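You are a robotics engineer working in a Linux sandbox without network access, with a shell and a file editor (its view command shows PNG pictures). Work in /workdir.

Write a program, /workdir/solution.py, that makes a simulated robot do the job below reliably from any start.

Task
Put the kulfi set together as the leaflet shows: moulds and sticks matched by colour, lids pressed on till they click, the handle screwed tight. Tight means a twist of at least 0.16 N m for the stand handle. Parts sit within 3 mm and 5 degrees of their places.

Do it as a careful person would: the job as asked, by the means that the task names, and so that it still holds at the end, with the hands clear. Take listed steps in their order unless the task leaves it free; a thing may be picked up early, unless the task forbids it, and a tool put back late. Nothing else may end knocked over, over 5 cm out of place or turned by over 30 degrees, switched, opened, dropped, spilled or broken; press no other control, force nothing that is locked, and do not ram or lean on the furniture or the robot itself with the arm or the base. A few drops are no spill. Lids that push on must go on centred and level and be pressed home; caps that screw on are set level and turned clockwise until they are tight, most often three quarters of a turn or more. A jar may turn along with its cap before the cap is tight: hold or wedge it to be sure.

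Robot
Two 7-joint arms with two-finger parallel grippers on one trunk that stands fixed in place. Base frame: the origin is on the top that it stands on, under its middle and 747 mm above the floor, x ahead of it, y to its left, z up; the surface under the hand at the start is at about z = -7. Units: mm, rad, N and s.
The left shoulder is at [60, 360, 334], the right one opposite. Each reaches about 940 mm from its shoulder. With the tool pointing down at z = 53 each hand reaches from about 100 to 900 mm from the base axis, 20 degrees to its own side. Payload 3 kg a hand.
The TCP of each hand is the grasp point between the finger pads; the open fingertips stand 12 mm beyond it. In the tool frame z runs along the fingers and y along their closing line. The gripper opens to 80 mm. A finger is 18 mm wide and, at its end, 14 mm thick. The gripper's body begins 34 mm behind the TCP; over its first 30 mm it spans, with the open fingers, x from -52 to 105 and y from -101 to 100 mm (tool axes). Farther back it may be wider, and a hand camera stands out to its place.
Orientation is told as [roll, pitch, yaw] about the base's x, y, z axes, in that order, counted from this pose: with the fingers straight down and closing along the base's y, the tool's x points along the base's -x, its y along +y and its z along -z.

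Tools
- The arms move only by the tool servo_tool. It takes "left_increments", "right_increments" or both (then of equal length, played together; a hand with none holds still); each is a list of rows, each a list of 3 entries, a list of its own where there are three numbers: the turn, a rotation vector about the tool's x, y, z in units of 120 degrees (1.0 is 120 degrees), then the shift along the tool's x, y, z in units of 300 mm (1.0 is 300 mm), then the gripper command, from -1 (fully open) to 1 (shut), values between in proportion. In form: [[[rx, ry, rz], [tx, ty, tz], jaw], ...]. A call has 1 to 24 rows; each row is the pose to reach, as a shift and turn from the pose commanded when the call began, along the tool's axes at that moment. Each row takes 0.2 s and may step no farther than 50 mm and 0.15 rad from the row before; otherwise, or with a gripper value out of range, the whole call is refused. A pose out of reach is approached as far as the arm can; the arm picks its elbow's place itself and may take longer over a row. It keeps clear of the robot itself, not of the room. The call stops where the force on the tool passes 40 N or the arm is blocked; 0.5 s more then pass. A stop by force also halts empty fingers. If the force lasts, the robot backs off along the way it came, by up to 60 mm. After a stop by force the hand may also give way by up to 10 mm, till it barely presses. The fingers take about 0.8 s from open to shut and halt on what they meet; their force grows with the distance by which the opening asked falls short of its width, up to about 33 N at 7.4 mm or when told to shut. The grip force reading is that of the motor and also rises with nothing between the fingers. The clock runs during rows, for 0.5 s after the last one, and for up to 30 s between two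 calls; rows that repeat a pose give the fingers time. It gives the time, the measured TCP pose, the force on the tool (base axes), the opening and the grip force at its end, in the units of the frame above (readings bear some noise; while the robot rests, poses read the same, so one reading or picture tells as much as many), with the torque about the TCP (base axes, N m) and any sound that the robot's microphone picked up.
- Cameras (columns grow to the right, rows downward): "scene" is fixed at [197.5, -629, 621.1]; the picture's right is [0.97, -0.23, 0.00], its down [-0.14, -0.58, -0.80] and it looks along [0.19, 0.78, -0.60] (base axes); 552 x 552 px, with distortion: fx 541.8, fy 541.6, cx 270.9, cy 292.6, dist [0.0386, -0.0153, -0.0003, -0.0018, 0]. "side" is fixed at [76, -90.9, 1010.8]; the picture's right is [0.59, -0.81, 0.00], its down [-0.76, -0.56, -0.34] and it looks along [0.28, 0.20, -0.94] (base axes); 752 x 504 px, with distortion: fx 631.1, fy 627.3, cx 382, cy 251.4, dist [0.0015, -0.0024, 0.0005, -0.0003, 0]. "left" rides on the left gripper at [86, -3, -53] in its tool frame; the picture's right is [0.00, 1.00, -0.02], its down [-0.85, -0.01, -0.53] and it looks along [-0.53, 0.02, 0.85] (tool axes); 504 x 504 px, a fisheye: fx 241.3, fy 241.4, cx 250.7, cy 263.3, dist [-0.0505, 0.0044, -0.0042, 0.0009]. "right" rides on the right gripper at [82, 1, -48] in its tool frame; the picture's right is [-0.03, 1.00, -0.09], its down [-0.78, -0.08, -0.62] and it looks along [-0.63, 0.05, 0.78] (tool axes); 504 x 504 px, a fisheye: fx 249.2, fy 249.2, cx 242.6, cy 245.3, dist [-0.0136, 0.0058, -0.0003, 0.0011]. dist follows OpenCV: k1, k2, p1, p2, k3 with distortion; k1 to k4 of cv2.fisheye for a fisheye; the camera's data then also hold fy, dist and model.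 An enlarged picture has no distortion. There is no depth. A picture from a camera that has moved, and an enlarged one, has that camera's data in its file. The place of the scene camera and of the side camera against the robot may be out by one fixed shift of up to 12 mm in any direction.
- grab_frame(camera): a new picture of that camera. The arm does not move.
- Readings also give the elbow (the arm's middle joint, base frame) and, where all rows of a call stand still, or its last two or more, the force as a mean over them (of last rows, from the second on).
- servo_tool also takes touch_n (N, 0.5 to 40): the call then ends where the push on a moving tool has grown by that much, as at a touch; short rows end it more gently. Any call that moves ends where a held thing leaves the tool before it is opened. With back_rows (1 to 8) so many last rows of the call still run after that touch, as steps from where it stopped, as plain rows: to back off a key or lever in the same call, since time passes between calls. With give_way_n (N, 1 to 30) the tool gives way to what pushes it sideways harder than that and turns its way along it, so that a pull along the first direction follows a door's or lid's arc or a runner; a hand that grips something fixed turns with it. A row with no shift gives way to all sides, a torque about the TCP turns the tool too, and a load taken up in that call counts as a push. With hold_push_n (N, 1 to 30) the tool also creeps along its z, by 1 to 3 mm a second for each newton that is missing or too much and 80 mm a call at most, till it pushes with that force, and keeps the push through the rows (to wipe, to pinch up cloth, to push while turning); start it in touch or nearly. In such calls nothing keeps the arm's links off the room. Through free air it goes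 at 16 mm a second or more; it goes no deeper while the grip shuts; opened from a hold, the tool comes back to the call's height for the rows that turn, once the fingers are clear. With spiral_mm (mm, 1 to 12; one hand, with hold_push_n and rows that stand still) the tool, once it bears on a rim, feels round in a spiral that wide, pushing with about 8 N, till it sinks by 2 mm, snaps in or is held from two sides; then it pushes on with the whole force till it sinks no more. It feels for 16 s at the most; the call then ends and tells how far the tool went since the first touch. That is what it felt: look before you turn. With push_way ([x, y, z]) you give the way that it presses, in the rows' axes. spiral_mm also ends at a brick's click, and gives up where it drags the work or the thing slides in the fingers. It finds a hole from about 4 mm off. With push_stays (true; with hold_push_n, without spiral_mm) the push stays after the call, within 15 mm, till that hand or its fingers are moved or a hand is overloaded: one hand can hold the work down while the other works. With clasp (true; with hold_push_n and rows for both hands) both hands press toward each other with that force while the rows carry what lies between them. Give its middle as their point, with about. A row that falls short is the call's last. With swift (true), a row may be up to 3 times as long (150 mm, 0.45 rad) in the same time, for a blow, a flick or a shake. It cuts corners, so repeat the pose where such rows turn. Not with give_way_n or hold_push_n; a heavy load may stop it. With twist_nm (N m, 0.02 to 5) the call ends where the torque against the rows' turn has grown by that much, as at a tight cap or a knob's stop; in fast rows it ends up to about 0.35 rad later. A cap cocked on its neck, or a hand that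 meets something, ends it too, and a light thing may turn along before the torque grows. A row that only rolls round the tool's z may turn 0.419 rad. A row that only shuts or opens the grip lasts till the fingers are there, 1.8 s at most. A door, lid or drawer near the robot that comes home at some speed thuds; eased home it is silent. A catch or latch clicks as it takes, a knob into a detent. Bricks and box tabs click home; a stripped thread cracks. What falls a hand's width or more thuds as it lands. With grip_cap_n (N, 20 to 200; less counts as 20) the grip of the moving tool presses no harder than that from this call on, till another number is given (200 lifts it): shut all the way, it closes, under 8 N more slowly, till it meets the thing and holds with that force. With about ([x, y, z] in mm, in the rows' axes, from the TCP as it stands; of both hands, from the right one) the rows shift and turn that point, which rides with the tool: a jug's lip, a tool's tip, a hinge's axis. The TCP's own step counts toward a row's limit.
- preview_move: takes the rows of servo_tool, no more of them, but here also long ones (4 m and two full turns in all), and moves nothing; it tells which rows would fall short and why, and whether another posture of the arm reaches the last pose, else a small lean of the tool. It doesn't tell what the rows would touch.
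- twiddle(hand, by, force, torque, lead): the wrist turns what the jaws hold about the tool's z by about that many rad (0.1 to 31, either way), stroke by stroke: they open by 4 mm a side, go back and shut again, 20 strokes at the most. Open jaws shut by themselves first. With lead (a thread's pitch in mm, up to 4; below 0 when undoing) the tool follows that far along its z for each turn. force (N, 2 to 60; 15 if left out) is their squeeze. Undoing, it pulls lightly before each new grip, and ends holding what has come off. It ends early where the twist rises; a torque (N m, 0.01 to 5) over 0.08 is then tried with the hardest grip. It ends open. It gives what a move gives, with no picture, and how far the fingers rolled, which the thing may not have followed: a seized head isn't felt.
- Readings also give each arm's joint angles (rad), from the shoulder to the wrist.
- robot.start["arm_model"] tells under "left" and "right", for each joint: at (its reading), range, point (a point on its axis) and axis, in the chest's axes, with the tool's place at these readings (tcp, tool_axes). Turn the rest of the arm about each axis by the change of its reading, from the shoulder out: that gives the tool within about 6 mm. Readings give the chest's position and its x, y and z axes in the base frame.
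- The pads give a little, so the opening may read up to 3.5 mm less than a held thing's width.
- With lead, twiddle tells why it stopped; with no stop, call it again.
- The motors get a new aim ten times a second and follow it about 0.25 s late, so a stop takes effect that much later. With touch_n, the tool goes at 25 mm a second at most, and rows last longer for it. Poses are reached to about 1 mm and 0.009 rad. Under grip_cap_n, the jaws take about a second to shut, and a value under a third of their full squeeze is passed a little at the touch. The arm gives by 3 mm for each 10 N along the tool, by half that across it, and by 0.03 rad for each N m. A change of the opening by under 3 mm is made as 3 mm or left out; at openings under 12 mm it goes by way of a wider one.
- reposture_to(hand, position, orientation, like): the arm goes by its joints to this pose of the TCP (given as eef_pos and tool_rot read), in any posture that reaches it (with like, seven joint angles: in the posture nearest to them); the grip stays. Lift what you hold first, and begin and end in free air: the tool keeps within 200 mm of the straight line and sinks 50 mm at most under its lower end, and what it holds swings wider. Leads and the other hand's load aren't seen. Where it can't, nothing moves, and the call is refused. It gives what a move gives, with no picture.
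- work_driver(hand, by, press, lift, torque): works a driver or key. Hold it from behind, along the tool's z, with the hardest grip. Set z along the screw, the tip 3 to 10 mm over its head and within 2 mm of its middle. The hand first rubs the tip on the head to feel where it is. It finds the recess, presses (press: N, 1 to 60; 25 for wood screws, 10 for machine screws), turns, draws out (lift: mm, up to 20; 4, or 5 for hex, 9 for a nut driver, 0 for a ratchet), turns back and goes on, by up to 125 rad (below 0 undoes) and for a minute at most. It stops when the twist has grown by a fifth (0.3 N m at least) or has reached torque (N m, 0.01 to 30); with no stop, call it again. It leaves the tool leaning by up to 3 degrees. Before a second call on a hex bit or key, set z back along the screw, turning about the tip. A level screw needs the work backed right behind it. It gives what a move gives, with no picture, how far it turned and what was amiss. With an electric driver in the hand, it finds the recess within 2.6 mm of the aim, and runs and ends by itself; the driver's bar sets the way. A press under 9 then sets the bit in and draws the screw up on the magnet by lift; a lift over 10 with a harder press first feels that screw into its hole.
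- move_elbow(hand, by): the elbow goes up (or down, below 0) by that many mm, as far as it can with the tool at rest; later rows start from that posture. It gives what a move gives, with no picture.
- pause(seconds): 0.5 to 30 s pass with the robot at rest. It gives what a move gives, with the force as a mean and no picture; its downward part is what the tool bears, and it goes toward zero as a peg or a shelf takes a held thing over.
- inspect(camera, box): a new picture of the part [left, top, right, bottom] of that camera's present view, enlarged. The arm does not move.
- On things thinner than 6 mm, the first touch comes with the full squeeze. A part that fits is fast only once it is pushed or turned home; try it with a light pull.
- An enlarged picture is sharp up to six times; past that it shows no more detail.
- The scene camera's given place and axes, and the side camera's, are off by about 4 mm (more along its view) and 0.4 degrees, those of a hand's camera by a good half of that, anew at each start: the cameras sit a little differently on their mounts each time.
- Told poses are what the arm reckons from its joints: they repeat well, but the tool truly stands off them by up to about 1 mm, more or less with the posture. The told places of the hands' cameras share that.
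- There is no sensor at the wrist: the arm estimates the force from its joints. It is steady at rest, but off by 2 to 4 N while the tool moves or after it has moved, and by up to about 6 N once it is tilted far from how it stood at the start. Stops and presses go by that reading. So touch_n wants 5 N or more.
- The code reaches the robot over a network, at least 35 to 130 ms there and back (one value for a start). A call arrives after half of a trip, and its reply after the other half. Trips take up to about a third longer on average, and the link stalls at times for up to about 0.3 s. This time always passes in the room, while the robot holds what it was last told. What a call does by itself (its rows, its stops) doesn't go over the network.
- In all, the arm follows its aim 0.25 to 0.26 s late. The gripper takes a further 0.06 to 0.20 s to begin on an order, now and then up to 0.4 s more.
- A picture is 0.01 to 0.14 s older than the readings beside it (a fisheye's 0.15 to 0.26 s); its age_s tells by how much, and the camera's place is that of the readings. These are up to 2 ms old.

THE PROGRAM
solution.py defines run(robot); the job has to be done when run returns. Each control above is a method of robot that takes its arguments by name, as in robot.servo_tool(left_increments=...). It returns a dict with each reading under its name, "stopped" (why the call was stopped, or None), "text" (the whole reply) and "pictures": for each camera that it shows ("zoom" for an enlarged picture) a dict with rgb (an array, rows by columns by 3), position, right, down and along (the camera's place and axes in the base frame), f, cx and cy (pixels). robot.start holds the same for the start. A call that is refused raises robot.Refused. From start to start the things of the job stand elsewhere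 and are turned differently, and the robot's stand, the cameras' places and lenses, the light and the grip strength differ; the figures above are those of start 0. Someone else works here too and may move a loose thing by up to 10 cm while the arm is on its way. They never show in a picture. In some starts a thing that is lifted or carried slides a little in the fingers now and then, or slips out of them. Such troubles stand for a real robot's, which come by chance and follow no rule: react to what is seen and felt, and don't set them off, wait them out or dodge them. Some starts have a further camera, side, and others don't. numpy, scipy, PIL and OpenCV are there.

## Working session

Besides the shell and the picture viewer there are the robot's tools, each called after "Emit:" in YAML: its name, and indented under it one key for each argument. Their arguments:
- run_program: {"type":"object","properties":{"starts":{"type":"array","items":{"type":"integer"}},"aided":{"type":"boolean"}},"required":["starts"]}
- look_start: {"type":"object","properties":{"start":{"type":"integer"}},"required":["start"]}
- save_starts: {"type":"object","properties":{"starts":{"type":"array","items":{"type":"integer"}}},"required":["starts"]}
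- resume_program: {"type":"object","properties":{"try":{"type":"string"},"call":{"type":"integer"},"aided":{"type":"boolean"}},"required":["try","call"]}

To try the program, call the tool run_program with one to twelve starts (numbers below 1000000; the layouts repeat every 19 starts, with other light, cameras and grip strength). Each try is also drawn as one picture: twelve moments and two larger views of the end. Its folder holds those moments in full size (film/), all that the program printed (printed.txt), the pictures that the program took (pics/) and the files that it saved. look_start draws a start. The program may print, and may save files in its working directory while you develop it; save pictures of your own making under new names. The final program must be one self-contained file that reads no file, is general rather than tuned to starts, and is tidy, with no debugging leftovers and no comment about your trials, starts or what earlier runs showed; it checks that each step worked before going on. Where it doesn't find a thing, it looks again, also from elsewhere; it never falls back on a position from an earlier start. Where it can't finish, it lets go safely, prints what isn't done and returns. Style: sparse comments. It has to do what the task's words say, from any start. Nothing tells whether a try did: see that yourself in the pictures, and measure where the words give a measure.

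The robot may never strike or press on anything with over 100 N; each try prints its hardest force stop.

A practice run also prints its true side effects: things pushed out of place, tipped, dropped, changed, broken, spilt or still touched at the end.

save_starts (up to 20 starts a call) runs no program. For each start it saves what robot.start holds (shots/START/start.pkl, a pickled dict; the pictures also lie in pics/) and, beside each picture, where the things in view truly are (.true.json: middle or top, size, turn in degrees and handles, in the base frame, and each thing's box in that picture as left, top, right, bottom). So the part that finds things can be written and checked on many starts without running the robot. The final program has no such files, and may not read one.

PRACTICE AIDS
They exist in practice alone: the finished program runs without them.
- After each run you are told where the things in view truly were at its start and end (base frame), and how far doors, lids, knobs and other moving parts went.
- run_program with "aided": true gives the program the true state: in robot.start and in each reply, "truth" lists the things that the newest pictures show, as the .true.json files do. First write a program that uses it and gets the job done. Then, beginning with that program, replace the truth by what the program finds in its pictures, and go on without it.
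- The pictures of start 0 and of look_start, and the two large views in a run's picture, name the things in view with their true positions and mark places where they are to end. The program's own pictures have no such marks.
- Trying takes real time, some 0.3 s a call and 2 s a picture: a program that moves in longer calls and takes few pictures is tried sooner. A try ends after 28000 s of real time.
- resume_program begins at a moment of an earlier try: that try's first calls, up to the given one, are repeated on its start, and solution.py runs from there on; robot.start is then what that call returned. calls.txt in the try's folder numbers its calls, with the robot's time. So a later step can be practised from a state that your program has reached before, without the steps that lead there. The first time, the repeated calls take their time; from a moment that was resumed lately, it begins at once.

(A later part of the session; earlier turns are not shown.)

```bash
cd /workdir && cat dev/c_arm.py dev/d_plan.py
```

```text
class Chain:
    """An arm's joints. It tells which poses the arm reaches with its elbow up."""

    def __init__(self, model, chest):
        self.home = np.array(model["at"])
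        self.low, self.high = np.array(model["range"]).T
        self.points, self.lines = np.array(model["point"]) + chest, unit(np.array(model["axis"]))
        self.tcp, self.tool = np.array(model["tcp"]) + chest, np.array(model["tool_axes"]).T
        self.shoulder = self.points[0]
        self.neutral = np.array([0, 0.1, 0, 2.2, 0, 0.9, (self.low[6] + self.high[6]) / 2])

    def forward(self, joints):
        """Tool places and axes, and the joints' points and lines, for rows of joint angles."""
        rotation, shift = np.tile(np.eye(3), (len(joints), 1, 1)), np.zeros((len(joints), 3))
        points, lines = [], []
        for point, line, angles in zip(self.points, self.lines, (joints - self.home).T):
            points.append(rotation @ point + shift)
            lines.append(rotation @ line)
            rotation = rotation @ turn(np.outer(angles, line))
            shift = points[-1] - rotation @ point
        return rotation @ self.tcp + shift, rotation @ self.tool, np.stack(points, 1), np.stack(lines, 1)

    def inverse(self, places, axes):
        """Joint angles for the poses, and the ease of each: below 0 is out of reach, 1 is far from all limits."""
        centring = np.array([0, 0, 40, 0, 10, 0])
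        aim = places - 200 * axes[:, :, 2] - self.shoulder
        joints = np.tile(self.neutral, (len(places), 1))
        joints[:, 0] = self.lines[0, 2] * np.arctan2(aim[:, 1], aim[:, 0])
        for _ in range(14):
            place, tool, points, lines = self.forward(joints)
            miss = np.c_[places - place, 200 * (axes - tool)[:, :, 2]]
            slopes = np.dstack([np.cross(lines, place[:, None] - points),
                                200 * np.cross(lines, tool[:, None, :, 2])])[:, :6]
            pull = slopes @ miss[..., None] - (centring * joints[:, :6])[..., None]
            step = np.linalg.solve(slopes @ slopes.swapaxes(1, 2) + np.diag(centring + 5), pull)[..., 0]
            joints[:, :6] += step / np.maximum(np.abs(step).max(1, keepdims=True) / 0.4, 1)
        rest = tool.swapaxes(1, 2) @ axes
        joints[:, 6] += np.arctan2(rest[:, 1, 0], rest[:, 0, 0]) * np.sign(self.lines[6] @ self.tool[:, 2])
        wrist = np.linalg.norm(points[:, 5] - self.shoulder, axis=1)
        spare = np.minimum(joints - self.low, self.high - joints)
        ease = np.min([(wrist - 224) / 40, (680 - wrist) / 50, (joints[:, 5] + 0.2) / 0.3, (joints[:, 1] + 0.95) / 0.2,
                       (0.7 - np.abs(joints[:, 2])) / 0.3, (1.4 - np.abs(joints[:, 4])) / 0.5,
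                       (spare[:, [0, 1, 6]].min(1) - 0.3) / 0.4], axis=0)
        return joints, np.where(np.linalg.norm(miss, axis=1) < 1, np.minimum(ease, 1), -1)

    def wrist_points(self, joints):
        """The middles of balls that hold the wrist's housings and the forearm's end."""
        _, _, points, lines = self.forward(joints)
        offsets = self.lines[0, 2] * np.array([[0, 0], [0, 70], [-80, 65], [-170, 20]])
        return points[:, 5:6] + offsets @ lines[:, 4:6]


def box_points(low, high, spacing):
    """Points on the faces of a box."""
    counts = np.ceil((high - low) / spacing).astype(int) + 1
    points = np.stack(np.meshgrid(*map(np.linspace, low, high, counts)), axis=-1).reshape(-1, 3)
    return points[((points == low) | (points == high)).any(1)]


def picture_pose(picture):
    axes = np.c_[picture["right"], picture["down"], picture["along"]]
    return np.array(picture["position"], float), turn(rotvec(axes))


class Arm:
    """One arm with its gripper and camera. `place` and `axes` follow the pose that is commanded."""

    def __init__(self, robot, side):
        self.robot, self.side = robot, side
        self.chain = Chain(robot.start["arm_model"][side], np.array(robot.start["chest position"]))
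        self.outward = np.sign(self.chain.shoulder[1])
        self.read(robot.start)
        self.place, self.axes = self.measured
        self.opening = 80.0
        self.held = self.grip = self.other = None
        self.rest_place = self.chain.shoulder + 480 * X
        self.clicked = False
        self.lens = robot.start["pictures"][side]
        position, axes = picture_pose(self.lens)
        self.eye, self.eye_axes = self.axes.T @ (position - self.place), self.axes.T @ axes
        self.eye_error, self.greys = np.zeros(6), []

    def read(self, reply):
        self.reply = reply
        self.measured = (np.array(reply[self.side + "_eef_pos"], float),
                         Rotation.from_euler("xyz", reply[self.side + "_tool_rot"]).as_matrix() @ TOOL_DOWN)
        self.width, self.joints = reply[self.side + "_width"], np.array(reply[self.side + "_joint angles"])

    def call(self, control, **arguments):
        try:
            self.read(getattr(self.robot, control)(**arguments))
        except self.robot.Refused as refusal:
            raise Trouble(f"{control} was refused: {refusal}") from refusal
        self.clicked |= "snap" in self.reply["text"]
        if self.held and self.width < self.grip.width / 2:
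            lost, self.held = self.held, None
            self.place, self.axes = self.measured
            raise Trouble(f"the {lost} slipped out of the fingers")

    @lru_cache(maxsize=None)
    def surface(self, opening):
        """Points on the fingers and on the rest of the hand, in the tool frame."""
        boxes = hand_boxes(opening)
        fingers = [box_points(low, high, 6) for low, high in boxes[:8]]
        rest = [box_points(low, high, 11) for low, high in boxes[8:]]
        housing = self.eye - 12 * self.eye_axes[:, 2]
        rest.append(housing + box_points(np.full(3, -14.0), np.full(3, 14.0), 7) @ self.eye_axes.T)
        rest += [box_points(point - 7, point + 7, 14) for point in np.linspace([30, 0, -92], housing, 7)]
        rest += [circle(-UP * back, UP, 50, 20)[0] for back in range(130, 261, 26)]
        return np.vstack(fingers), np.vstack(rest)

    def reach(self, places, axes):
        """Joint angles and ease for the poses, with the other arm at its rest place."""
        joints, ease = self.chain.inverse(places, axes)
        other = np.linspace(self.other.chain.shoulder, self.other.rest_place, 3)
        for point, least in ((-207 * UP, [190, 190, 275]), (self.eye, [155, 120, 165]),
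                             (100 * Y - 80 * UP, [140, 110, 160]), (-100 * Y - 80 * UP, [140, 110, 160])):
            away = np.linalg.norm(((places + axes @ point)[:, None] - other)[..., :2], axis=2)
            ease = np.minimum(ease, (away - least).min(1) / 30)
        return joints, ease

    def carried(self, pose=None):
        """The held part in the base frame."""
        place, axes = pose or (self.place, self.axes)
        return self.held.at(place + axes @ self.held.foot, axes @ self.held.axis)

    def attach(self, part, pose):
        place, axes = pose
        self.held = part.at(axes.T @ (part.foot - place), axes.T @ part.axis)

    def send(self, poses, **options):
        """Plays one call's rows. Tells whether it was stopped."""
        rows = [[(rotvec(self.axes.T @ axes) / np.radians(120)).tolist(),
                 (self.axes.T @ (place - self.place) / 300).tolist(), 1 - float(self.opening) / 40]
                for place, axes in poses]
        self.call("servo_tool", **{self.side + "_increments": rows}, **options)
        stopped = bool(self.reply["stopped"])
        self.place, self.axes = self.measured if stopped else poses[-1]
        return stopped

    def line(self, place, axes, step=40.0):
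        spin = rotvec(axes @ self.axes.T)
        count = int(1.5 * max(np.linalg.norm(place - self.place) / step, np.linalg.norm(spin) / 0.14)) + 1
        return [(self.place + share * (place - self.place), turn(share * spin) @ self.axes) for share in eased(count)]

    def follow(self, poses):
        """Moves through free air and checks that the hand arrived. If not, it backs away along its path."""
        path = [(self.place, self.axes)] + poses
        for first in range(0, len(poses), 22):
            self.send(poses[first:first + 22])
            why = self.reply["stopped"]
            shift, spin = self.measured[0] - self.place, rotvec(self.measured[1] @ self.axes.T)
            if why or np.linalg.norm(shift) > 8 or np.linalg.norm(spin) > 0.06:
                self.place, self.axes = self.measured
                gaps = [np.linalg.norm(place - self.place) + 100 * np.linalg.norm(axes - self.axes) for place, axes in path]
                back = max([row for row in range(np.argmin(gaps)) if gaps[row] > 60], default=0)
                self.send(self.line(*path[back])[:22])
                raise Trouble(f"the {self.side} arm did not get there ({why or 'out of reach'})")
            self.place, self.axes = self.place + 0.4 * shift, turn(0.3 * spin) @ self.axes

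    def move(self, place, axes=None, step=40.0):
        self.follow(self.line(place, self.axes if axes is None else axes, step))

    def feel(self, place, force=8.0, gentle=0.0):
        """Goes straight to `place`, slowly over the last `gentle` mm. Tells whether a touch ended the move."""
        start, axes = self.place, self.axes
        length, way = np.linalg.norm(place - start), unit(place - start)
        quick = max(length - gentle, 0)
        marks = np.r_[np.linspace(0, quick, int(np.ceil(quick / 45)) + 1)[1:],
                      np.linspace(quick, length, min(int((length - quick) / 1.3), 15) + 2)[1:]]
        touched = self.send([(start + mark * way, axes) for mark in marks], touch_n=force)
        if touched:
            self.place, self.axes = start + way * (way @ (self.measured[0] - start)), axes
        return touched

    def untwist(self):
        """Takes up the same pose with the elbow up."""
        joints = self.chain.inverse(self.place[None], self.axes[None])[0][0]
        self.call("reposture_to", hand=self.side, position=self.place.tolist(), like=joints.tolist(),
                  orientation=Rotation.from_matrix(self.axes @ TOOL_DOWN).as_euler("xyz").tolist())
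        self.place, self.axes = self.measured

    def twiddle(self, angle, torque):
        self.call("twiddle", hand=self.side, by=angle, force=20, torque=torque, lead=THREAD_LEAD * np.sign(angle))
        (self.place, self.axes), self.opening = self.measured, self.width

    def set_jaws(self, opening):
        self.opening = opening
        self.send([(self.place, self.axes)] * 2)

    def view(self, picture):
        position, axes = picture_pose(picture)
        tool = axes @ self.eye_axes.T
        return View(picture, position + axes @ self.eye_error[:3], axes @ turn(self.eye_error[3:]),
                    (position - tool @ self.eye, tool), self.width, np.median(self.greys, axis=0))

    def settle(self):
        self.call("pause", seconds=0.6)

    def look(self):
        """The camera's whole view, once the arm is still."""
        self.settle()
        self.lens = self.robot.grab_frame(camera=self.side)["pictures"][self.side]
        self.greys.append(unit(np.median(self.lens["rgb"][GRIPPER_IN_PICTURE].reshape(-1, 3), axis=0) + 1))
        return self.view(self.lens)

    def zoom(self, thing, margin=7):
        """An enlarged view of the thing."""
        place, axes = self.measured
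        camera = Camera(self.lens, place + axes @ self.eye, axes @ self.eye_axes)
        pixels = camera.project(thing.hull()[:, None] + margin * np.vstack([np.eye(3), -np.eye(3)])).reshape(-1, 2)
        half = np.clip(np.ptp(pixels, axis=0).max() / 2, 36, 200)
        middle = np.clip((pixels.min(0) + pixels.max(0)) / 2, half, camera.size - half - 1)
        box = [int(v) for v in np.r_[middle - half, middle + half]]
        return self.view(self.robot.inspect(camera=self.side, box=box)["pictures"]["zoom"])


# `foot` is the part's foot in the tool frame, `lean` the angle about the tool's y from its -z to the part's axis.
# A final grip can bring the part home; the others only serve to set it down elsewhere.
# With `lands`, the fingertips feel for what is under them before they close.
Grip = namedtuple("Grip", "foot lean width final lands")
Approach = namedtuple("Approach", "cost place axes")
Transfer = namedtuple("Transfer", "cost arm grip part start")
Shove = namedtuple("Shove", "cost arm stroke part start")
NO_TRANSFER = Transfer(np.inf, None, None, None, None)
COST = itemgetter(0)
GRASP_PLAY, RELEASE_PLAY = 7.0, 3.0
# Heights and radii at which a part can be taken, the usual one first.
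GRIP_SITES = {"handle": [(77.8, 16.6), (45, 6.7), (8, 10.6)], "mould": [(75.2, 21.25), (42, 18.2), (10, 15.2)],
              "lid": [(5.2, 24.05)], "stick": [(96, 6.5), (60, 2.9), (25, 2.9)]}


def side_grip(part, site, lean, slant=0.0):
    """The grip across one of the part's sites. Close over the floor, the part is held nearer to the fingertips."""
    level, radius = part.scale * np.array(GRIP_SITES[part.kind][site])
    corner = np.array([-PAD_HALF_WIDTH * np.clip(slant / 0.4, -1, 1), 0, FINGERTIP - PAD_MIDDLE])
    drop = PAD_HALF_WIDTH * abs(np.sin(slant)) + corner[2] * np.cos(slant)
    room = (part.foot + level * part.axis)[2] - part.hull()[:, 2].min() - 0.8
    contact = PAD_MIDDLE * UP + max(1 - room / drop, 0) * corner
    final = site == 0 and {"handle": lean == 0, "lid": False}.get(part.kind, abs(lean) < 1.8)
    return Grip(tuple(np.round(contact - level * UP @ tool_axes(0, lean), 2)), lean, 2 * radius, final, room < drop)


def grips(part):
    """The ways to take the part from above as it stands or lies."""
    found = []
    if part.kind == "lid" and part.tilt < 0.7:
        found.append(Grip((0, 0, FINGERTIP + 11.8 * part.scale + 0.5), 0.0, 14.4 * part.scale, True, True))
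    if part.upright:
        return found + [side_grip(part, 0, slant, slant) for slant in np.radians(np.arange(-48, 49, 12))]
    return found + [side_grip(part, site, slant + tilt, slant) for site in range(len(GRIP_SITES[part.kind]))
                    for slant in np.radians(np.arange(-48, 49, 12 if site else 6)) for tilt in (-part.tilt, part.tilt)]


def grip_poses(part, grip, spins):
    """Tool poses for the grip, spun about the part's axis. At no spin the closing line is level."""
    spins = spins + np.arctan2(part.axis[1], part.axis[0])
    axes = turn(swing(UP, part.axis)) @ turn(np.outer(spins, UP)) @ tool_axes(0, grip.lean)
    return part.foot - axes @ grip.foot, axes


def easier_pose(arm, part, spin):
    """The pose for the arm's grip at this spin or half a turn on, whichever turns its wrist less."""
    places, axes = grip_poses(part, arm.grip, spin + np.array([0, np.pi]))
    row = np.abs(arm.chain.inverse(places, axes)[0][:, 6] - arm.chain.neutral[6]).argmin()
    return places[row], axes[row]


class Relief:
    """Height maps, in 1 mm cells, of the things on the table. The work area lies round `middle`, up to x = `far`."""

    CORNER, SHAPE = np.array([0, -1000]), (800, 2000)
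    MARGINS = (0.5, 1.8, 3, 5, 8, 13)
    PENALTIES = np.array([np.inf, 8, 4.5, 2.5, 1.2, 0.4, 0])
    HALF_WIDTH, CEILING, WRIST = 590, 345, 78
    ROBOT = np.array([(60, 360, 115), (60, -360, 115), (0, 0, 120), (-1000, 0, 1050)])

    def __init__(self, middle, far, bodies):
        self.middle, self.far, self.bodies, self.layers = middle, far, bodies, {}

    def layer(self, beside, above):
        """The heights with a margin beside and above all things, which are drawn slice by slice."""
        if (beside, above) not in self.layers:
            slices = []
            for body in self.bodies:
                levels = np.union1d(body.levels, np.arange(0, body.height, 4))
                sine, bearing = np.hypot(*body.axis[:2]), np.degrees(np.arctan2(*body.axis[:2]))
                for level, radius in zip(levels, np.interp(levels, body.levels, body.radii)):
                    x, y, z = body.foot + level * body.axis - np.r_[self.CORNER, 0]
                    size = round(radius * abs(body.axis[2]) + 2 * sine + beside), round(radius + beside)
                    slices.append((z + radius * sine + above, (round(y), round(x)), size, bearing))
            heights = np.full(self.SHAPE, self.middle[2] - 3, np.float32)
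            for top, centre, size, bearing in sorted(slices):
                cv2.ellipse(heights, centre, size, bearing, 0, 360, float(top), -1)
            self.layers[beside, above] = heights.ravel()
        return self.layers[beside, above]

    def cells(self, points):
        x, y = np.moveaxis(np.rint(points[..., :2] - self.CORNER).astype(int), -1, 0)
        return np.ravel_multi_index((x, y), self.SHAPE, mode="clip")

    def backdrop(self, points):
        """A slope that lies over the leaflet, which leans back behind the stand."""
        return self.middle[2] + np.clip((points[..., 0] - self.far) / 0.4, 0, 260)

    def admits(self, points):
        """Whether each set of points keeps off the robot's columns and the sides of the work area."""
        clear = [(np.hypot(points[..., 0] - x, points[..., 1] - y) > radius).all(-1) for x, y, radius in self.ROBOT]
        return np.all(clear, axis=0) & (np.abs(points[..., 1] - self.middle[1]).max(-1) < self.HALF_WIDTH)

    def headroom(self, points):
        """How far each set of points has to rise to pass well over everything near it."""
        needed = np.maximum(self.layer(100, 15)[self.cells(points)], self.backdrop(points) + 15)
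        return (needed - points[..., 2]).max(-1)

    def wrist_room(self, balls):
        """The height by which each set of the wrist's balls is clear."""
        below = np.maximum(self.layer(self.WRIST - 10, 0)[self.cells(balls)], self.backdrop(balls + 40 * X) + 10)
        return (balls[..., 2] - self.WRIST - below).min(-1)

    def penalty(self, fingers, rest):
        """The cost of the hand's nearness to things, for each of several poses."""
        points = np.concatenate([fingers, rest], axis=1)
        cells, heights = self.cells(points), points[..., 2]
        kept = sum((self.layer(margin, margin)[cells] < heights).all(1) for margin in self.MARGINS)
        over_slope = np.where(points[..., 0] > self.far - 20, heights - self.backdrop(points), np.inf).min(1)
        inside = (over_slope > -3) & (rest[..., 2].min(1) > self.middle[2] + 18) & self.admits(rest)
        return np.where(inside, self.PENALTIES[kept] + np.clip(1 - over_slope / 80, 0, 1), np.inf)


class Planner:
    """Chooses arms, grips and tool poses for one state of the table.

    Goals map poses of a part to the cost of going on from there, which is 0 for a seat.
    """

    def __init__(self, arms, relief, failures):
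        self.arms, self.relief, self.bodies, self.failures = arms, relief, relief.bodies, failures
        self.approaches = {}

    def free_arms(self):
        return [arm for arm in self.arms if not arm.held]

    def relief_round(self, part):
        """The relief without the part and what it sits on."""
        others = [body for body in self.bodies if body is not part and
                  (body.kind == "plate" or not part.upright or np.linalg.norm((body.centre - part.centre)[:2]) > 8)]
        relief = Relief(self.relief.middle, max(self.relief.far, part.hull()[:, 0].max() + 20), others)
        if len(others) == len(self.bodies):
            relief.layers = self.relief.layers
        return relief

    def rate(self, arm, places, axes, opening, relief, cost):
        """Adds to the poses' costs for nearness to things, to the arm's limits and to poses that failed."""
        cost = cost + np.arccos(-axes[:, 2, 2].clip(-1, 1))
        rows = np.flatnonzero(cost < np.inf)
        cost[rows] += relief.penalty(*(places[rows, None] + points @ axes[rows].swapaxes(1, 2)
                                       for points in arm.surface(opening)))
        rows = np.flatnonzero(cost < np.inf)
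        if len(rows):
            lifts = np.array([0, 70, 170])[:, None, None] * UP
            joints, ease = arm.reach((places[rows] + lifts).reshape(-1, 3), np.tile(axes[rows], (len(lifts), 1, 1)))
            joints, ease = joints[:len(rows)], ease.reshape(len(lifts), -1).min(0)
            balls = arm.chain.wrist_points(joints)
            aside = relief.HALF_WIDTH - 50 - np.abs(balls[..., 1] - relief.middle[1]).max(1)
            ease = np.min([ease, relief.wrist_room(balls) / 15, aside / 20], axis=0)
            cost[rows] += np.where(ease > 0, 1.5 * (1 - ease) ** 2 + 0.15 * np.abs(joints[:, 6]), np.inf)
        for culprit, failed in self.failures:
            alike = np.exp(-((axes - failed.axes) ** 2).sum((1, 2)))
            cost += (culprit is arm) * (np.linalg.norm(places - failed.place, axis=1) < 25) * (1 + 4 * alike)
        return cost

    def weigh(self, arm, part, grip, relief):
        places, axes = grip_poses(part, grip, np.radians(np.arange(0, 360, 7.5)))
        roll = np.abs(axes[:, 2, 1])
        opening = grip.width + (GRASP_PLAY if part in self.bodies else RELEASE_PLAY)
        fits = not part.contains(places[0] + arm.surface(opening)[1] @ axes[0].T, 2).any()
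        cost = np.where(fits & (roll < (0.15 if grip.lands else 0.3)) & (axes[:, 2, 2] < 0.3), 4 * roll, np.inf)
        cost = self.rate(arm, places, axes, opening, relief, cost)
        return Approach(cost.min(), places[cost.argmin()], axes[cost.argmin()])

    def options(self, part, pairs):
        """The best approach to the part for each pair of arm and grip."""
        relief = self.relief_round(part)
        for arm, grip in pairs:
            if (arm, part, grip) not in self.approaches:
                self.approaches[arm, part, grip] = self.weigh(arm, part, grip, relief)
        return [self.approaches[arm, part, grip] for arm, grip in pairs]

    def transfer(self, part, goals):
        """The cheapest way to bring the part to one of the goals."""
        best = NO_TRANSFER
        if part.kind == "lid" and part.axis[2] < -0.7:
            return next((plan for plan in self.pick_ups(part) if np.cos(plan.grip.lean) < -0.85), best)
        pairs = [(arm, grip) for arm in self.arms for grip in grips(part)
                 if (grip.final or any(goals.values())) and not (arm.held and part in self.bodies)]
        starts = dict(zip(pairs, self.options(part, pairs)))
        for goal in sorted(goals, key=goals.get):
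            fitting = [pair for pair in pairs
                       if (pair[1].final or goals[goal]) and starts[pair].cost + goals[goal] < best.cost]
            for pair, end in zip(fitting, self.options(goal, fitting) if fitting else []):
                if starts[pair].cost + end.cost + goals[goal] < best.cost:
                    best = Transfer(starts[pair].cost + end.cost + goals[goal], *pair, part, starts[pair])
        return best

    def pick_ups(self, part):
        """The possible ways to take the part, the easiest first."""
        pairs = list(product(self.free_arms(), grips(part)))
        plans = [Transfer(start.cost, *pair, part, start) for pair, start in zip(pairs, self.options(part, pairs))]
        return sorted((plan for plan in plans if plan.cost < np.inf), key=COST)

    def shoves(self, part):
        """Ways to push the part along the table with shut fingers. Each tells where the part should end up."""
        relief = self.relief_round(part)
        yaw, pitch, gap = (v.ravel() for v in np.meshgrid(np.radians(np.arange(0, 360, 15)),
                                                          [-0.55, -0.3, 0, 0.2, 0.4], [0, 10, 20]))
        axes = np.array([tool_axes(*angles) for angles in zip(yaw, pitch)])
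        share = 0.2 if part.upright else 0.5 if part.kind in ("mould", "lid") else 0.8
        for way, length in product(heading(np.arctan2(part.axis[1], part.axis[0]) + np.arange(16) * np.pi / 8), (30, 60, 90)):
            stages = [part.at(part.foot + shift * way, part.axis) for shift in range(15, length + 1, 15)]
            if any(stage.overlaps(body) and not (stage is stages[0] and part.overlaps(body))
                   for stage, body in product(stages, relief.bodies)):
                continue
            behind = part.foot + share * part.height * part.axis - np.outer(np.arange(0, 140, 2), way)
            places = behind[part.contains(behind, 15)][-1] - 4 * UP - np.outer(gap, way) - FINGERTIP * axes[:, :, 2]
            strokes = np.outer(length + 5 + gap / 2, way)
            for arm in self.free_arms():
                cost = self.rate(arm, places, axes, 0, self.relief, gap / 10)
                for progress in (0.5, 1):
                    cost = self.rate(arm, places + progress * strokes, axes, 0, relief, cost)
                row = cost.argmin()
                if cost[row] < np.inf:
                    start = Approach(cost[row] / 3, places[row], axes[row])
                    yield Shove(start.cost + 5 + length / 15, arm, strokes[row], stages[-1], start)

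    def extended(self, goals, stopovers):
        """The goals together with those stopovers from which one of them can be reached."""
        costs = {spot: 4 + self.transfer(spot, goals).cost for spot in stopovers}
        return {**goals, **{spot: cost for spot, cost in costs.items() if cost < np.inf}}

    def delivery(self, arm, goals):
        """The cheapest goal for the part that the arm holds, as (cost, goal, approach)."""
        ends = [(self.options(goal, [(arm, arm.grip)])[0], goal) for goal in goals if arm.grip.final or goals[goal]]
        return min([(end.cost + goals[goal], goal, end) for end, goal in ends] + [(np.inf, None, None)], key=COST)
```

```bash
cd /workdir && sed -n 1,330p dev/e_job.py
```

```text
class Bench:
    """What is known of the table, and the ways to get about on it and to look at it."""

    def __init__(self, robot):
        self.arms = left, right = Arm(robot, "left"), Arm(robot, "right")
        left.other, right.other = right, left
        self.parked = set()
        self.stand = None
        self.middle, self.far = np.array([300.0, 0.0, 0.0]), 445.0
        self.loose, self.unsure, self.mistakes, self.sockets, self.views = [], [], [], [], []
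        self.secured, self.failures = set(), []

    def bodies(self):
        if not self.views:
            return [Body("unknown", None, 1, self.middle)]
        return self.stand.solids() + self.loose + self.sockets

    def relief(self, without=None):
        return Relief(self.middle, self.far, [body for body in self.bodies() if body is not without])

    def travel(self, arm, place, axes):
        """Takes the hand up and over everything, to the pose or to the lowest safe place above it."""
        relief = self.relief()
        points = np.vstack(arm.surface(80) + ((arm.held.hull(),) if arm.held else ()))
        ceiling = self.middle[2] + relief.CEILING
        place = place + UP * np.clip(relief.headroom(place + points @ axes.T), 0, ceiling - place[2])
        change = arm.chain.inverse(place[None], axes[None])[0][0] - arm.joints
        joints = arm.joints + np.outer(np.linspace(0, 1, 41), change)
        places, turns = arm.chain.forward(joints)[:2]
        safe = places[:, 2] + np.maximum(relief.headroom(places[:, None] + points @ turns.swapaxes(1, 2)),
                                         30 - relief.wrist_room(arm.chain.wrist_points(joints)))
        pace = max(np.linalg.norm(np.diff(places, axis=0), axis=1).max() / 36,
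                   np.linalg.norm(rotvec(turns[1:] @ turns[:-1].swapaxes(1, 2)), axis=1).max() / 0.13)
        first, last = np.clip([arm.place[2], place[2]], safe.max(), ceiling)
        shares = eased(int(1.5 * (40 * pace + abs(last - first) / 100)) + 2)
        places, turns = arm.chain.forward(arm.joints + np.outer(shares, change))[:2]
        places[:, 2] = first + shares * (last - first)
        self.parked.discard(arm)
        arm.follow(arm.line(np.r_[arm.place[:2], first], arm.axes, 30))
        arm.follow(list(zip(places, turns)))
        arm.move(place, axes, 30)

    def park(self, arm):
        if arm not in self.parked:
            self.travel(arm, arm.rest_place, TOOL_DOWN)
            self.parked.add(arm)

    def bring(self, arm, place, axes):
        self.park(arm.other)
        if abs(arm.joints[2]) > (1.05 if arm.held else 0.75):
            self.travel(arm, np.array([430, -25 * arm.outward, 300.0]), tool_axes(-0.8 * arm.outward))
            arm.untwist()
        self.travel(arm, np.array(place, float), axes)

    def overview(self, arm):
        if not arm.held and arm.opening < 80:
            arm.set_jaws(80)
        view = arm.look()
        view.mask_hand([arm.carried(view.tool)] if arm.held else [])
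        return view

    def bounds(self):
        return (110, self.middle[0] + 300), (self.middle[1] - 600, self.middle[1] + 600)

    def spot_stand(self, views):
        """Finds the stand in these pictures. Tells whether it did."""
        moves = freedom([3, 3, 0 if self.stand else 10], [0, 0, 0.04])
        fits = [fit_outline([view], guess, moves) for view in views
                for guess in (search_stand(view, self.bounds(), self.stand), self.stand) if guess]
        fits = [fit for fit in fits if fit[1] > 0.6 and sorted(fit[0].colours) == sorted(2 * RING_COLOURS)]
        if fits:
            best = max(fits, key=lambda fit: fit[1])[0]
            steps = np.rint(rotvec((self.stand or best).axes @ best.axes.T)[2] * 3 / np.pi) + np.arange(-1, 2)
            turned = [best.moved(0, UP * step * np.pi / 3, best.foot) for step in steps]
            self.stand = max(turned, key=lambda stand: colour_match(views, stand))
        return bool(fits)

    def find_stand(self):
        self.stand = None
        for ahead, aside in ((420, 200), (480, 300), (380, 140)):
            views = []
            for arm in sorted(self.arms, key=lambda arm: arm.outward * arm.place[1]):
                self.travel(arm, np.array([ahead, arm.outward * aside, 280.0]), tool_axes(0, 0.35))
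                views.append(self.overview(arm))
            if self.spot_stand(views):
                break
        else:
            raise Trouble("the stand is nowhere to be seen")
        self.middle, self.far = self.stand.foot, self.stand.foot[0] + 145
        for arm, least in zip(self.arms, (350, 470)):
            x, y, _ = arm.chain.shoulder
            aside = arm.outward * max(arm.outward * self.middle[1] + 470, least)
            arm.rest_place = np.array([x + np.sqrt(420 ** 2 - min((aside - y) ** 2, 1.2e5)), aside, 300])

    def vantage_poses(self, arm, point, count):
        """Tool poses from which the camera sees the point in ways as different as can be."""
        yaw, pitch, distance = (v.ravel() for v in np.meshgrid(np.radians(np.arange(0, 360, 15)),
                                                               [-0.15, 0.2, 0.45], [200, 300]))
        axes = np.array([tool_axes(*angles) for angles in zip(yaw, pitch)])
        places = point - distance[:, None] * (axes @ arm.eye_axes[:, 2]) - axes @ arm.eye
        points = places[:, None] + np.vstack(arm.surface(80)) @ axes.swapaxes(1, 2)
        relief = self.relief()
        places[:, 2] += np.maximum(relief.headroom(points), 0)
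        joints, ease = arm.reach(places, axes)
        rows = np.flatnonzero((ease > 0.3) & relief.admits(points) & (points[..., 0].max(1) < relief.far + 100))
        if len(rows) < count:
            return []
        traits = np.c_[axes.reshape(-1, 9), 3 * pitch, distance / 80][rows]
        chosen = [0]
        while len(chosen) < count:
            chosen.append(np.linalg.norm(traits[:, None] - traits[chosen], axis=2).min(1).argmax())
        return [(places[row], axes[row]) for row in sorted(rows[chosen], key=lambda row: joints[row, 6])]

    def calibrate(self):
        """Measures the stand's place and size, and the errors of the hand cameras' given places."""
        sightings = []
        for arm in self.arms:
            for pose in self.vantage_poses(arm, self.stand.centre, 6):
                self.bring(arm, *pose)
                rough, _ = fit_outline([arm.look()], self.stand, freedom([6, 6, 8], [0, 0, 0.03]))
                view = arm.zoom(rough)
                stand, quality = fit_outline([view], rough, freedom([2, 2, 3], [0.02] * 3))
                if quality > 0.6:
                    self.stand = rough
                    sightings.append((self.arms.index(arm), view, stand.ring_centres()))
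        if min(Counter(sighting[0] for sighting in sightings)[index] for index in range(2)) < 4:
            raise Trouble("the stand's rings can't be made out")
        self.stand, errors = adjust(self.stand, sightings)
        self.middle = self.stand.foot
        for arm, error in zip(self.arms, errors):
            arm.eye_error = error

    def wanted(self):
        """How many parts of each kind and colour have to lie about."""
        counts = Counter((kind, self.stand.seat(kind, ring).colour) for kind in ORDER for ring in self.stand.vacant(kind))
        return counts - Counter((arm.held.kind, arm.held.colour) for arm in self.arms if arm.held)

    def survey(self):
        """Looks over the whole table and finds the stand and the loose parts."""
        views = []
        for ahead, offsets in ((70, (390, 240, 90)), (170, (430, 300, 160, 30))):
            for arm in sorted(self.arms, key=lambda arm: arm in self.parked):
                for offset in offsets[::-1] if arm not in self.parked else offsets:
                    place = [max(self.middle[0], 310) + ahead, self.middle[1] + arm.outward * offset, 260]
                    self.bring(arm, place, tool_axes(0, 0.35))
                    views.append(self.overview(arm))
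            if self.spot_stand(views):
                standing, self.unsure = find_parts(views, self.wanted(), self.stand, self.bounds(), self.mistakes)
                if not self.views:
                    self.far = max(self.far, leaflet_foot(views, self.stand) - 5)
                self.loose, self.views = standing + self.unsure, views
                for part in standing:
                    self.note_socket(part)
                    if any(np.linalg.norm((failed.place - part.foot)[:2]) < 15 for _, failed in self.failures):
                        self.unsure.append(part)
                if len(self.loose) == sum(self.wanted().values()):
                    break
        if self.views is not views:
            raise Trouble("the stand is nowhere to be seen")

    def note_socket(self, part):
        """A stick that stands on the tray does so in a socket."""
        if part.kind == "stick" and part.upright and part.foot[2] < self.middle[2] + 12:
            self.sockets = [socket for socket in self.sockets if np.linalg.norm(socket.foot - part.foot) > 20]
            self.sockets.append(Body("socket", None, part.scale, part.foot + 25 * (part.axis - UP)))

    def examine(self, guess):
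        """Measures from several sides a part that seems to have fallen."""
        arm = min(self.arms, key=lambda arm: (not self.vantage_poses(arm, guess.centre, 3), bool(arm.held),
                                              abs(np.linalg.norm(guess.centre - arm.chain.shoulder) - 560)))
        views = []
        for pose in self.vantage_poses(arm, guess.centre, 3):
            with suppress(Trouble):
                self.bring(arm, *pose)
                self.overview(arm)
                views.append(arm.zoom(guess, 25))
                views[-1].mask_hand([arm.carried(views[-1].tool)] if arm.held else [])
        self.loose.remove(guess)
        self.unsure.remove(guess)
        search = PartSearch(views if len(views) > 1 else self.views, guess.at(self.stand.foot), self.bodies())
        options = search.refined([(0.7, guess), (0.7, guess.at(guess.top, -guess.axis))]
                                 + search.tumbled(guess.centre[:2, None] + [-55, 55]))
        score, part = max(options, key=lambda option: option[0])
        if score < 0.65:
            self.mistakes.append(guess)
            raise Trouble(f"what looked like the {guess} is something else")
        self.book(part)

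    def book(self, part):
        """Enters a part that has been measured as home or as loose."""
        ring = self.stand.ring_at(part)
        seat = self.stand.seat(part.kind, ring)
        level = min(part.height, self.stand.scale * ENTRY_HEIGHT["stick"] - (seat.foot - self.stand.foot)[2])
        miss = part.foot + level * (part.axis - UP) - seat.foot
        if (np.hypot(*miss[:2]) < 3.2 and abs(miss[2]) < 2.2 and part.colour == seat.colour
                and ring in self.stand.ready(part.kind)
                and (part.kind in ("mould", "stick") or (part.kind, ring) in self.secured)):
            self.stand.fitted.add((part.kind, ring))
        else:
            self.loose.append(part)

    def locate(self, arm, part, error, lean=0.003):
        """Measures a part from close by."""
        view = arm.zoom(part)
        blockers = [body for body in self.bodies() if not body.resembles(part)]
        blockers += [arm.carried(view.tool)] if arm.held else []
        if part.upright:
            lean = max(lean, 0.02) if part.kind == "stick" else lean
            moves = freedom([error, error, error / 2], [lean, lean, 0])
        else:
            moves = freedom([error, error, 0.4], [0.01, 0.01, 0.04])
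        found, quality = fit_outline([view], part, moves, blockers)
        if quality < 0.5:
            raise Trouble(f"the {part} is not where it was")
        return found

    def locate_stand(self, arm, view, error):
        blockers = self.loose + ([arm.carried(view.tool)] if arm.held else [])
        stand, quality = fit_outline([view], self.stand, freedom([error, error, 0], [0, 0, error / 60]), blockers)
        if quality < 0.5:
            raise Trouble("the stand is not where it was")
        self.stand = stand

    def locate_held(self, arm):
        """Measures how the part sits in the fingers. Tells whether it has slid in them."""
        squash = np.clip((arm.width + 1.8) / arm.grip.width, 0.94, 1) if arm.held.kind == "mould" else 1
        view = arm.zoom(arm.carried(arm.measured))
        part, quality = fit_held(view, arm.carried(view.tool), squash, 1)
        if quality < 0.72:
            rough, _ = search_held(arm.zoom(part, 25), arm.carried(view.tool), squash)
            again = fit_held(arm.zoom(rough), rough, squash, 1.5)
            if again[1] > quality + 0.08:
                part, quality = again
        if quality < 0.4:
            return False
        arm.attach(part, view.tool)
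        lean = np.arctan2(arm.held.axis[0], -arm.held.axis[2])
        planned = arm.held.at(arm.grip.foot, UP @ tool_axes(0, arm.grip.lean))
        slid = np.linalg.norm((arm.held.top - planned.top)[::2]) > 3 or np.cos(lean - arm.grip.lean) < np.cos(0.07)
        if slid:
            arm.grip = arm.grip._replace(foot=tuple(arm.held.foot * [1, 0, 1]), lean=lean)
        return slid


class Job(Bench):
    """The steps of the assembly."""

    MOST_TROUBLES, MOST_STEPS = 25, 130
    HOVER = {"handle": 25, "mould": 25, "lid": 38, "stick": 14}

    def __init__(self, robot):
        super().__init__(robot)
        self.attempt = []
        self.steps = iter(range(self.MOST_STEPS))

    def planner(self, without=None):
        return Planner(self.arms, self.relief(without), self.failures)

    def free_spots(self, part):
        """Flat places, the roomiest and handiest first, where the part can be set down."""
        _, y, z = self.middle
        grid = ground_grid(((150, self.far), (y - 420, y + 420)), 2, z)
        spots = grid[roughness(self.views, grid, part.radii[0] + 13) < 0.035]
        spots = spots[(spots[:, 0] > 190) & (spots[:, 0] < self.far - 40) & (np.abs(spots[:, 1] - y) < 380)]
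        others = [body for body in self.bodies() if body is not part]
        room = np.min([np.linalg.norm(spots[:, None, :2] - body.hull()[:, :2], axis=2).min(1) for body in others], axis=0)
        room[np.linalg.norm((spots - self.stand.foot)[:, :2], axis=1) < self.stand.radius] = 0
        merit = np.where(room > part.radius + 8, np.minimum(room, 100), -np.inf)
        for arm in self.arms:
            merit += np.interp(np.linalg.norm((spots - arm.chain.shoulder)[:, :2], axis=1),
                               [180, 340, 680, 800], [-150, 0, 0, -30])
        chosen = []
        while len(chosen) < 16 and np.isfinite(merit).any():
            chosen.append(spots[merit.argmax()] + UP * TRAY_FLOOR / 2)
            apart = np.linalg.norm(spots - chosen[-1], axis=1)
            merit -= np.where(apart < 45, np.inf, np.maximum(200 - apart, 0) / 5)
        return chosen

    def goal_sets(self, planner, part):
        """Ever wider choices of where to bring the part: its seats, places to stand it, places to lay it."""
        seats = (self.stand.seat(part.kind, ring) for ring in self.stand.ready(part.kind))
        goals = {seat: 0.0 for seat in seats if seat.colour == part.colour}
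        yield goals
        spots = feet = self.free_spots(part)
        if part.kind == "stick":
            feet = [socket.foot for socket in self.sockets if not any(map(part.at(socket.foot).resembles, self.loose))]
        goals = planner.extended(goals, [part.at(foot) for foot in feet])
        yield goals
        bearings = [] if part.kind == "lid" else np.radians(np.arange(0, 360, 45))
        yield planner.extended(goals, [part.laid(spot, bearing) for spot in spots[:6] for bearing in bearings])

    def best_transfer(self, planner, parts):
        """The easiest transfer of one of the parts, by way of stopovers where no arm can do it in one go."""
        choices = {part: self.goal_sets(planner, part) for part in parts}
        for good_enough in (7, 18, np.inf):
            best = min((planner.transfer(part, next(goals)) for part, goals in choices.items()),
                       key=COST, default=NO_TRANSFER)
            if best.cost < good_enough:
                break
        return best

    def best_shove(self, planner, part):
        """The shove after which the part is easiest to take, or else nearest to a roomy place."""
        later = self.planner(without=part)
        *_, goals = self.goal_sets(later, part)
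        spots, best = self.free_spots(part)[:6], NO_TRANSFER
        for shove in sorted(planner.shoves(part), key=COST):
            if shove.cost + 5 > best.cost:
                break
            front = part.centre + unit(shove.stroke) * ((part.hull() - part.centre) @ unit(shove.stroke)).max()
            track = np.linspace(front, front + shove.stroke, int(np.linalg.norm(shove.stroke) / 2))[4:-4] * [1, 1, 0]
            rim = roughness(self.views, track[:, None] + [self.middle[2] * UP] * 3, 1).max() > 0.06
            remoteness = min((np.linalg.norm(shove.part.centre - spot) for spot in spots), default=0)
            cost = shove.cost + 15 * rim + min(later.transfer(shove.part, goals).cost, 30 + remoteness / 5)
            if cost < best.cost:
                best = shove._replace(cost=cost)
        return best

    def choose(self, kind):
        """What to do next. Fallen parts come first, because the stand is more in the way the fuller it is."""
        planner = self.planner()
        parts = [part for part in self.loose if part.kind == kind]
        if not parts:
            raise Trouble(f"no further {kind} is to be seen")
        free = [part for part in parts if planner.pick_ups(part)]
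        best = self.best_transfer(planner, [part for part in free if not part.upright])
        if best.cost > 24 or best.start.cost > 6:
            best = min(best, self.best_transfer(planner, [part for part in free if part.upright]), key=COST)
        if best.cost > 24:
            best = min(best, *(self.best_shove(planner, part) for part in parts), key=COST)
```

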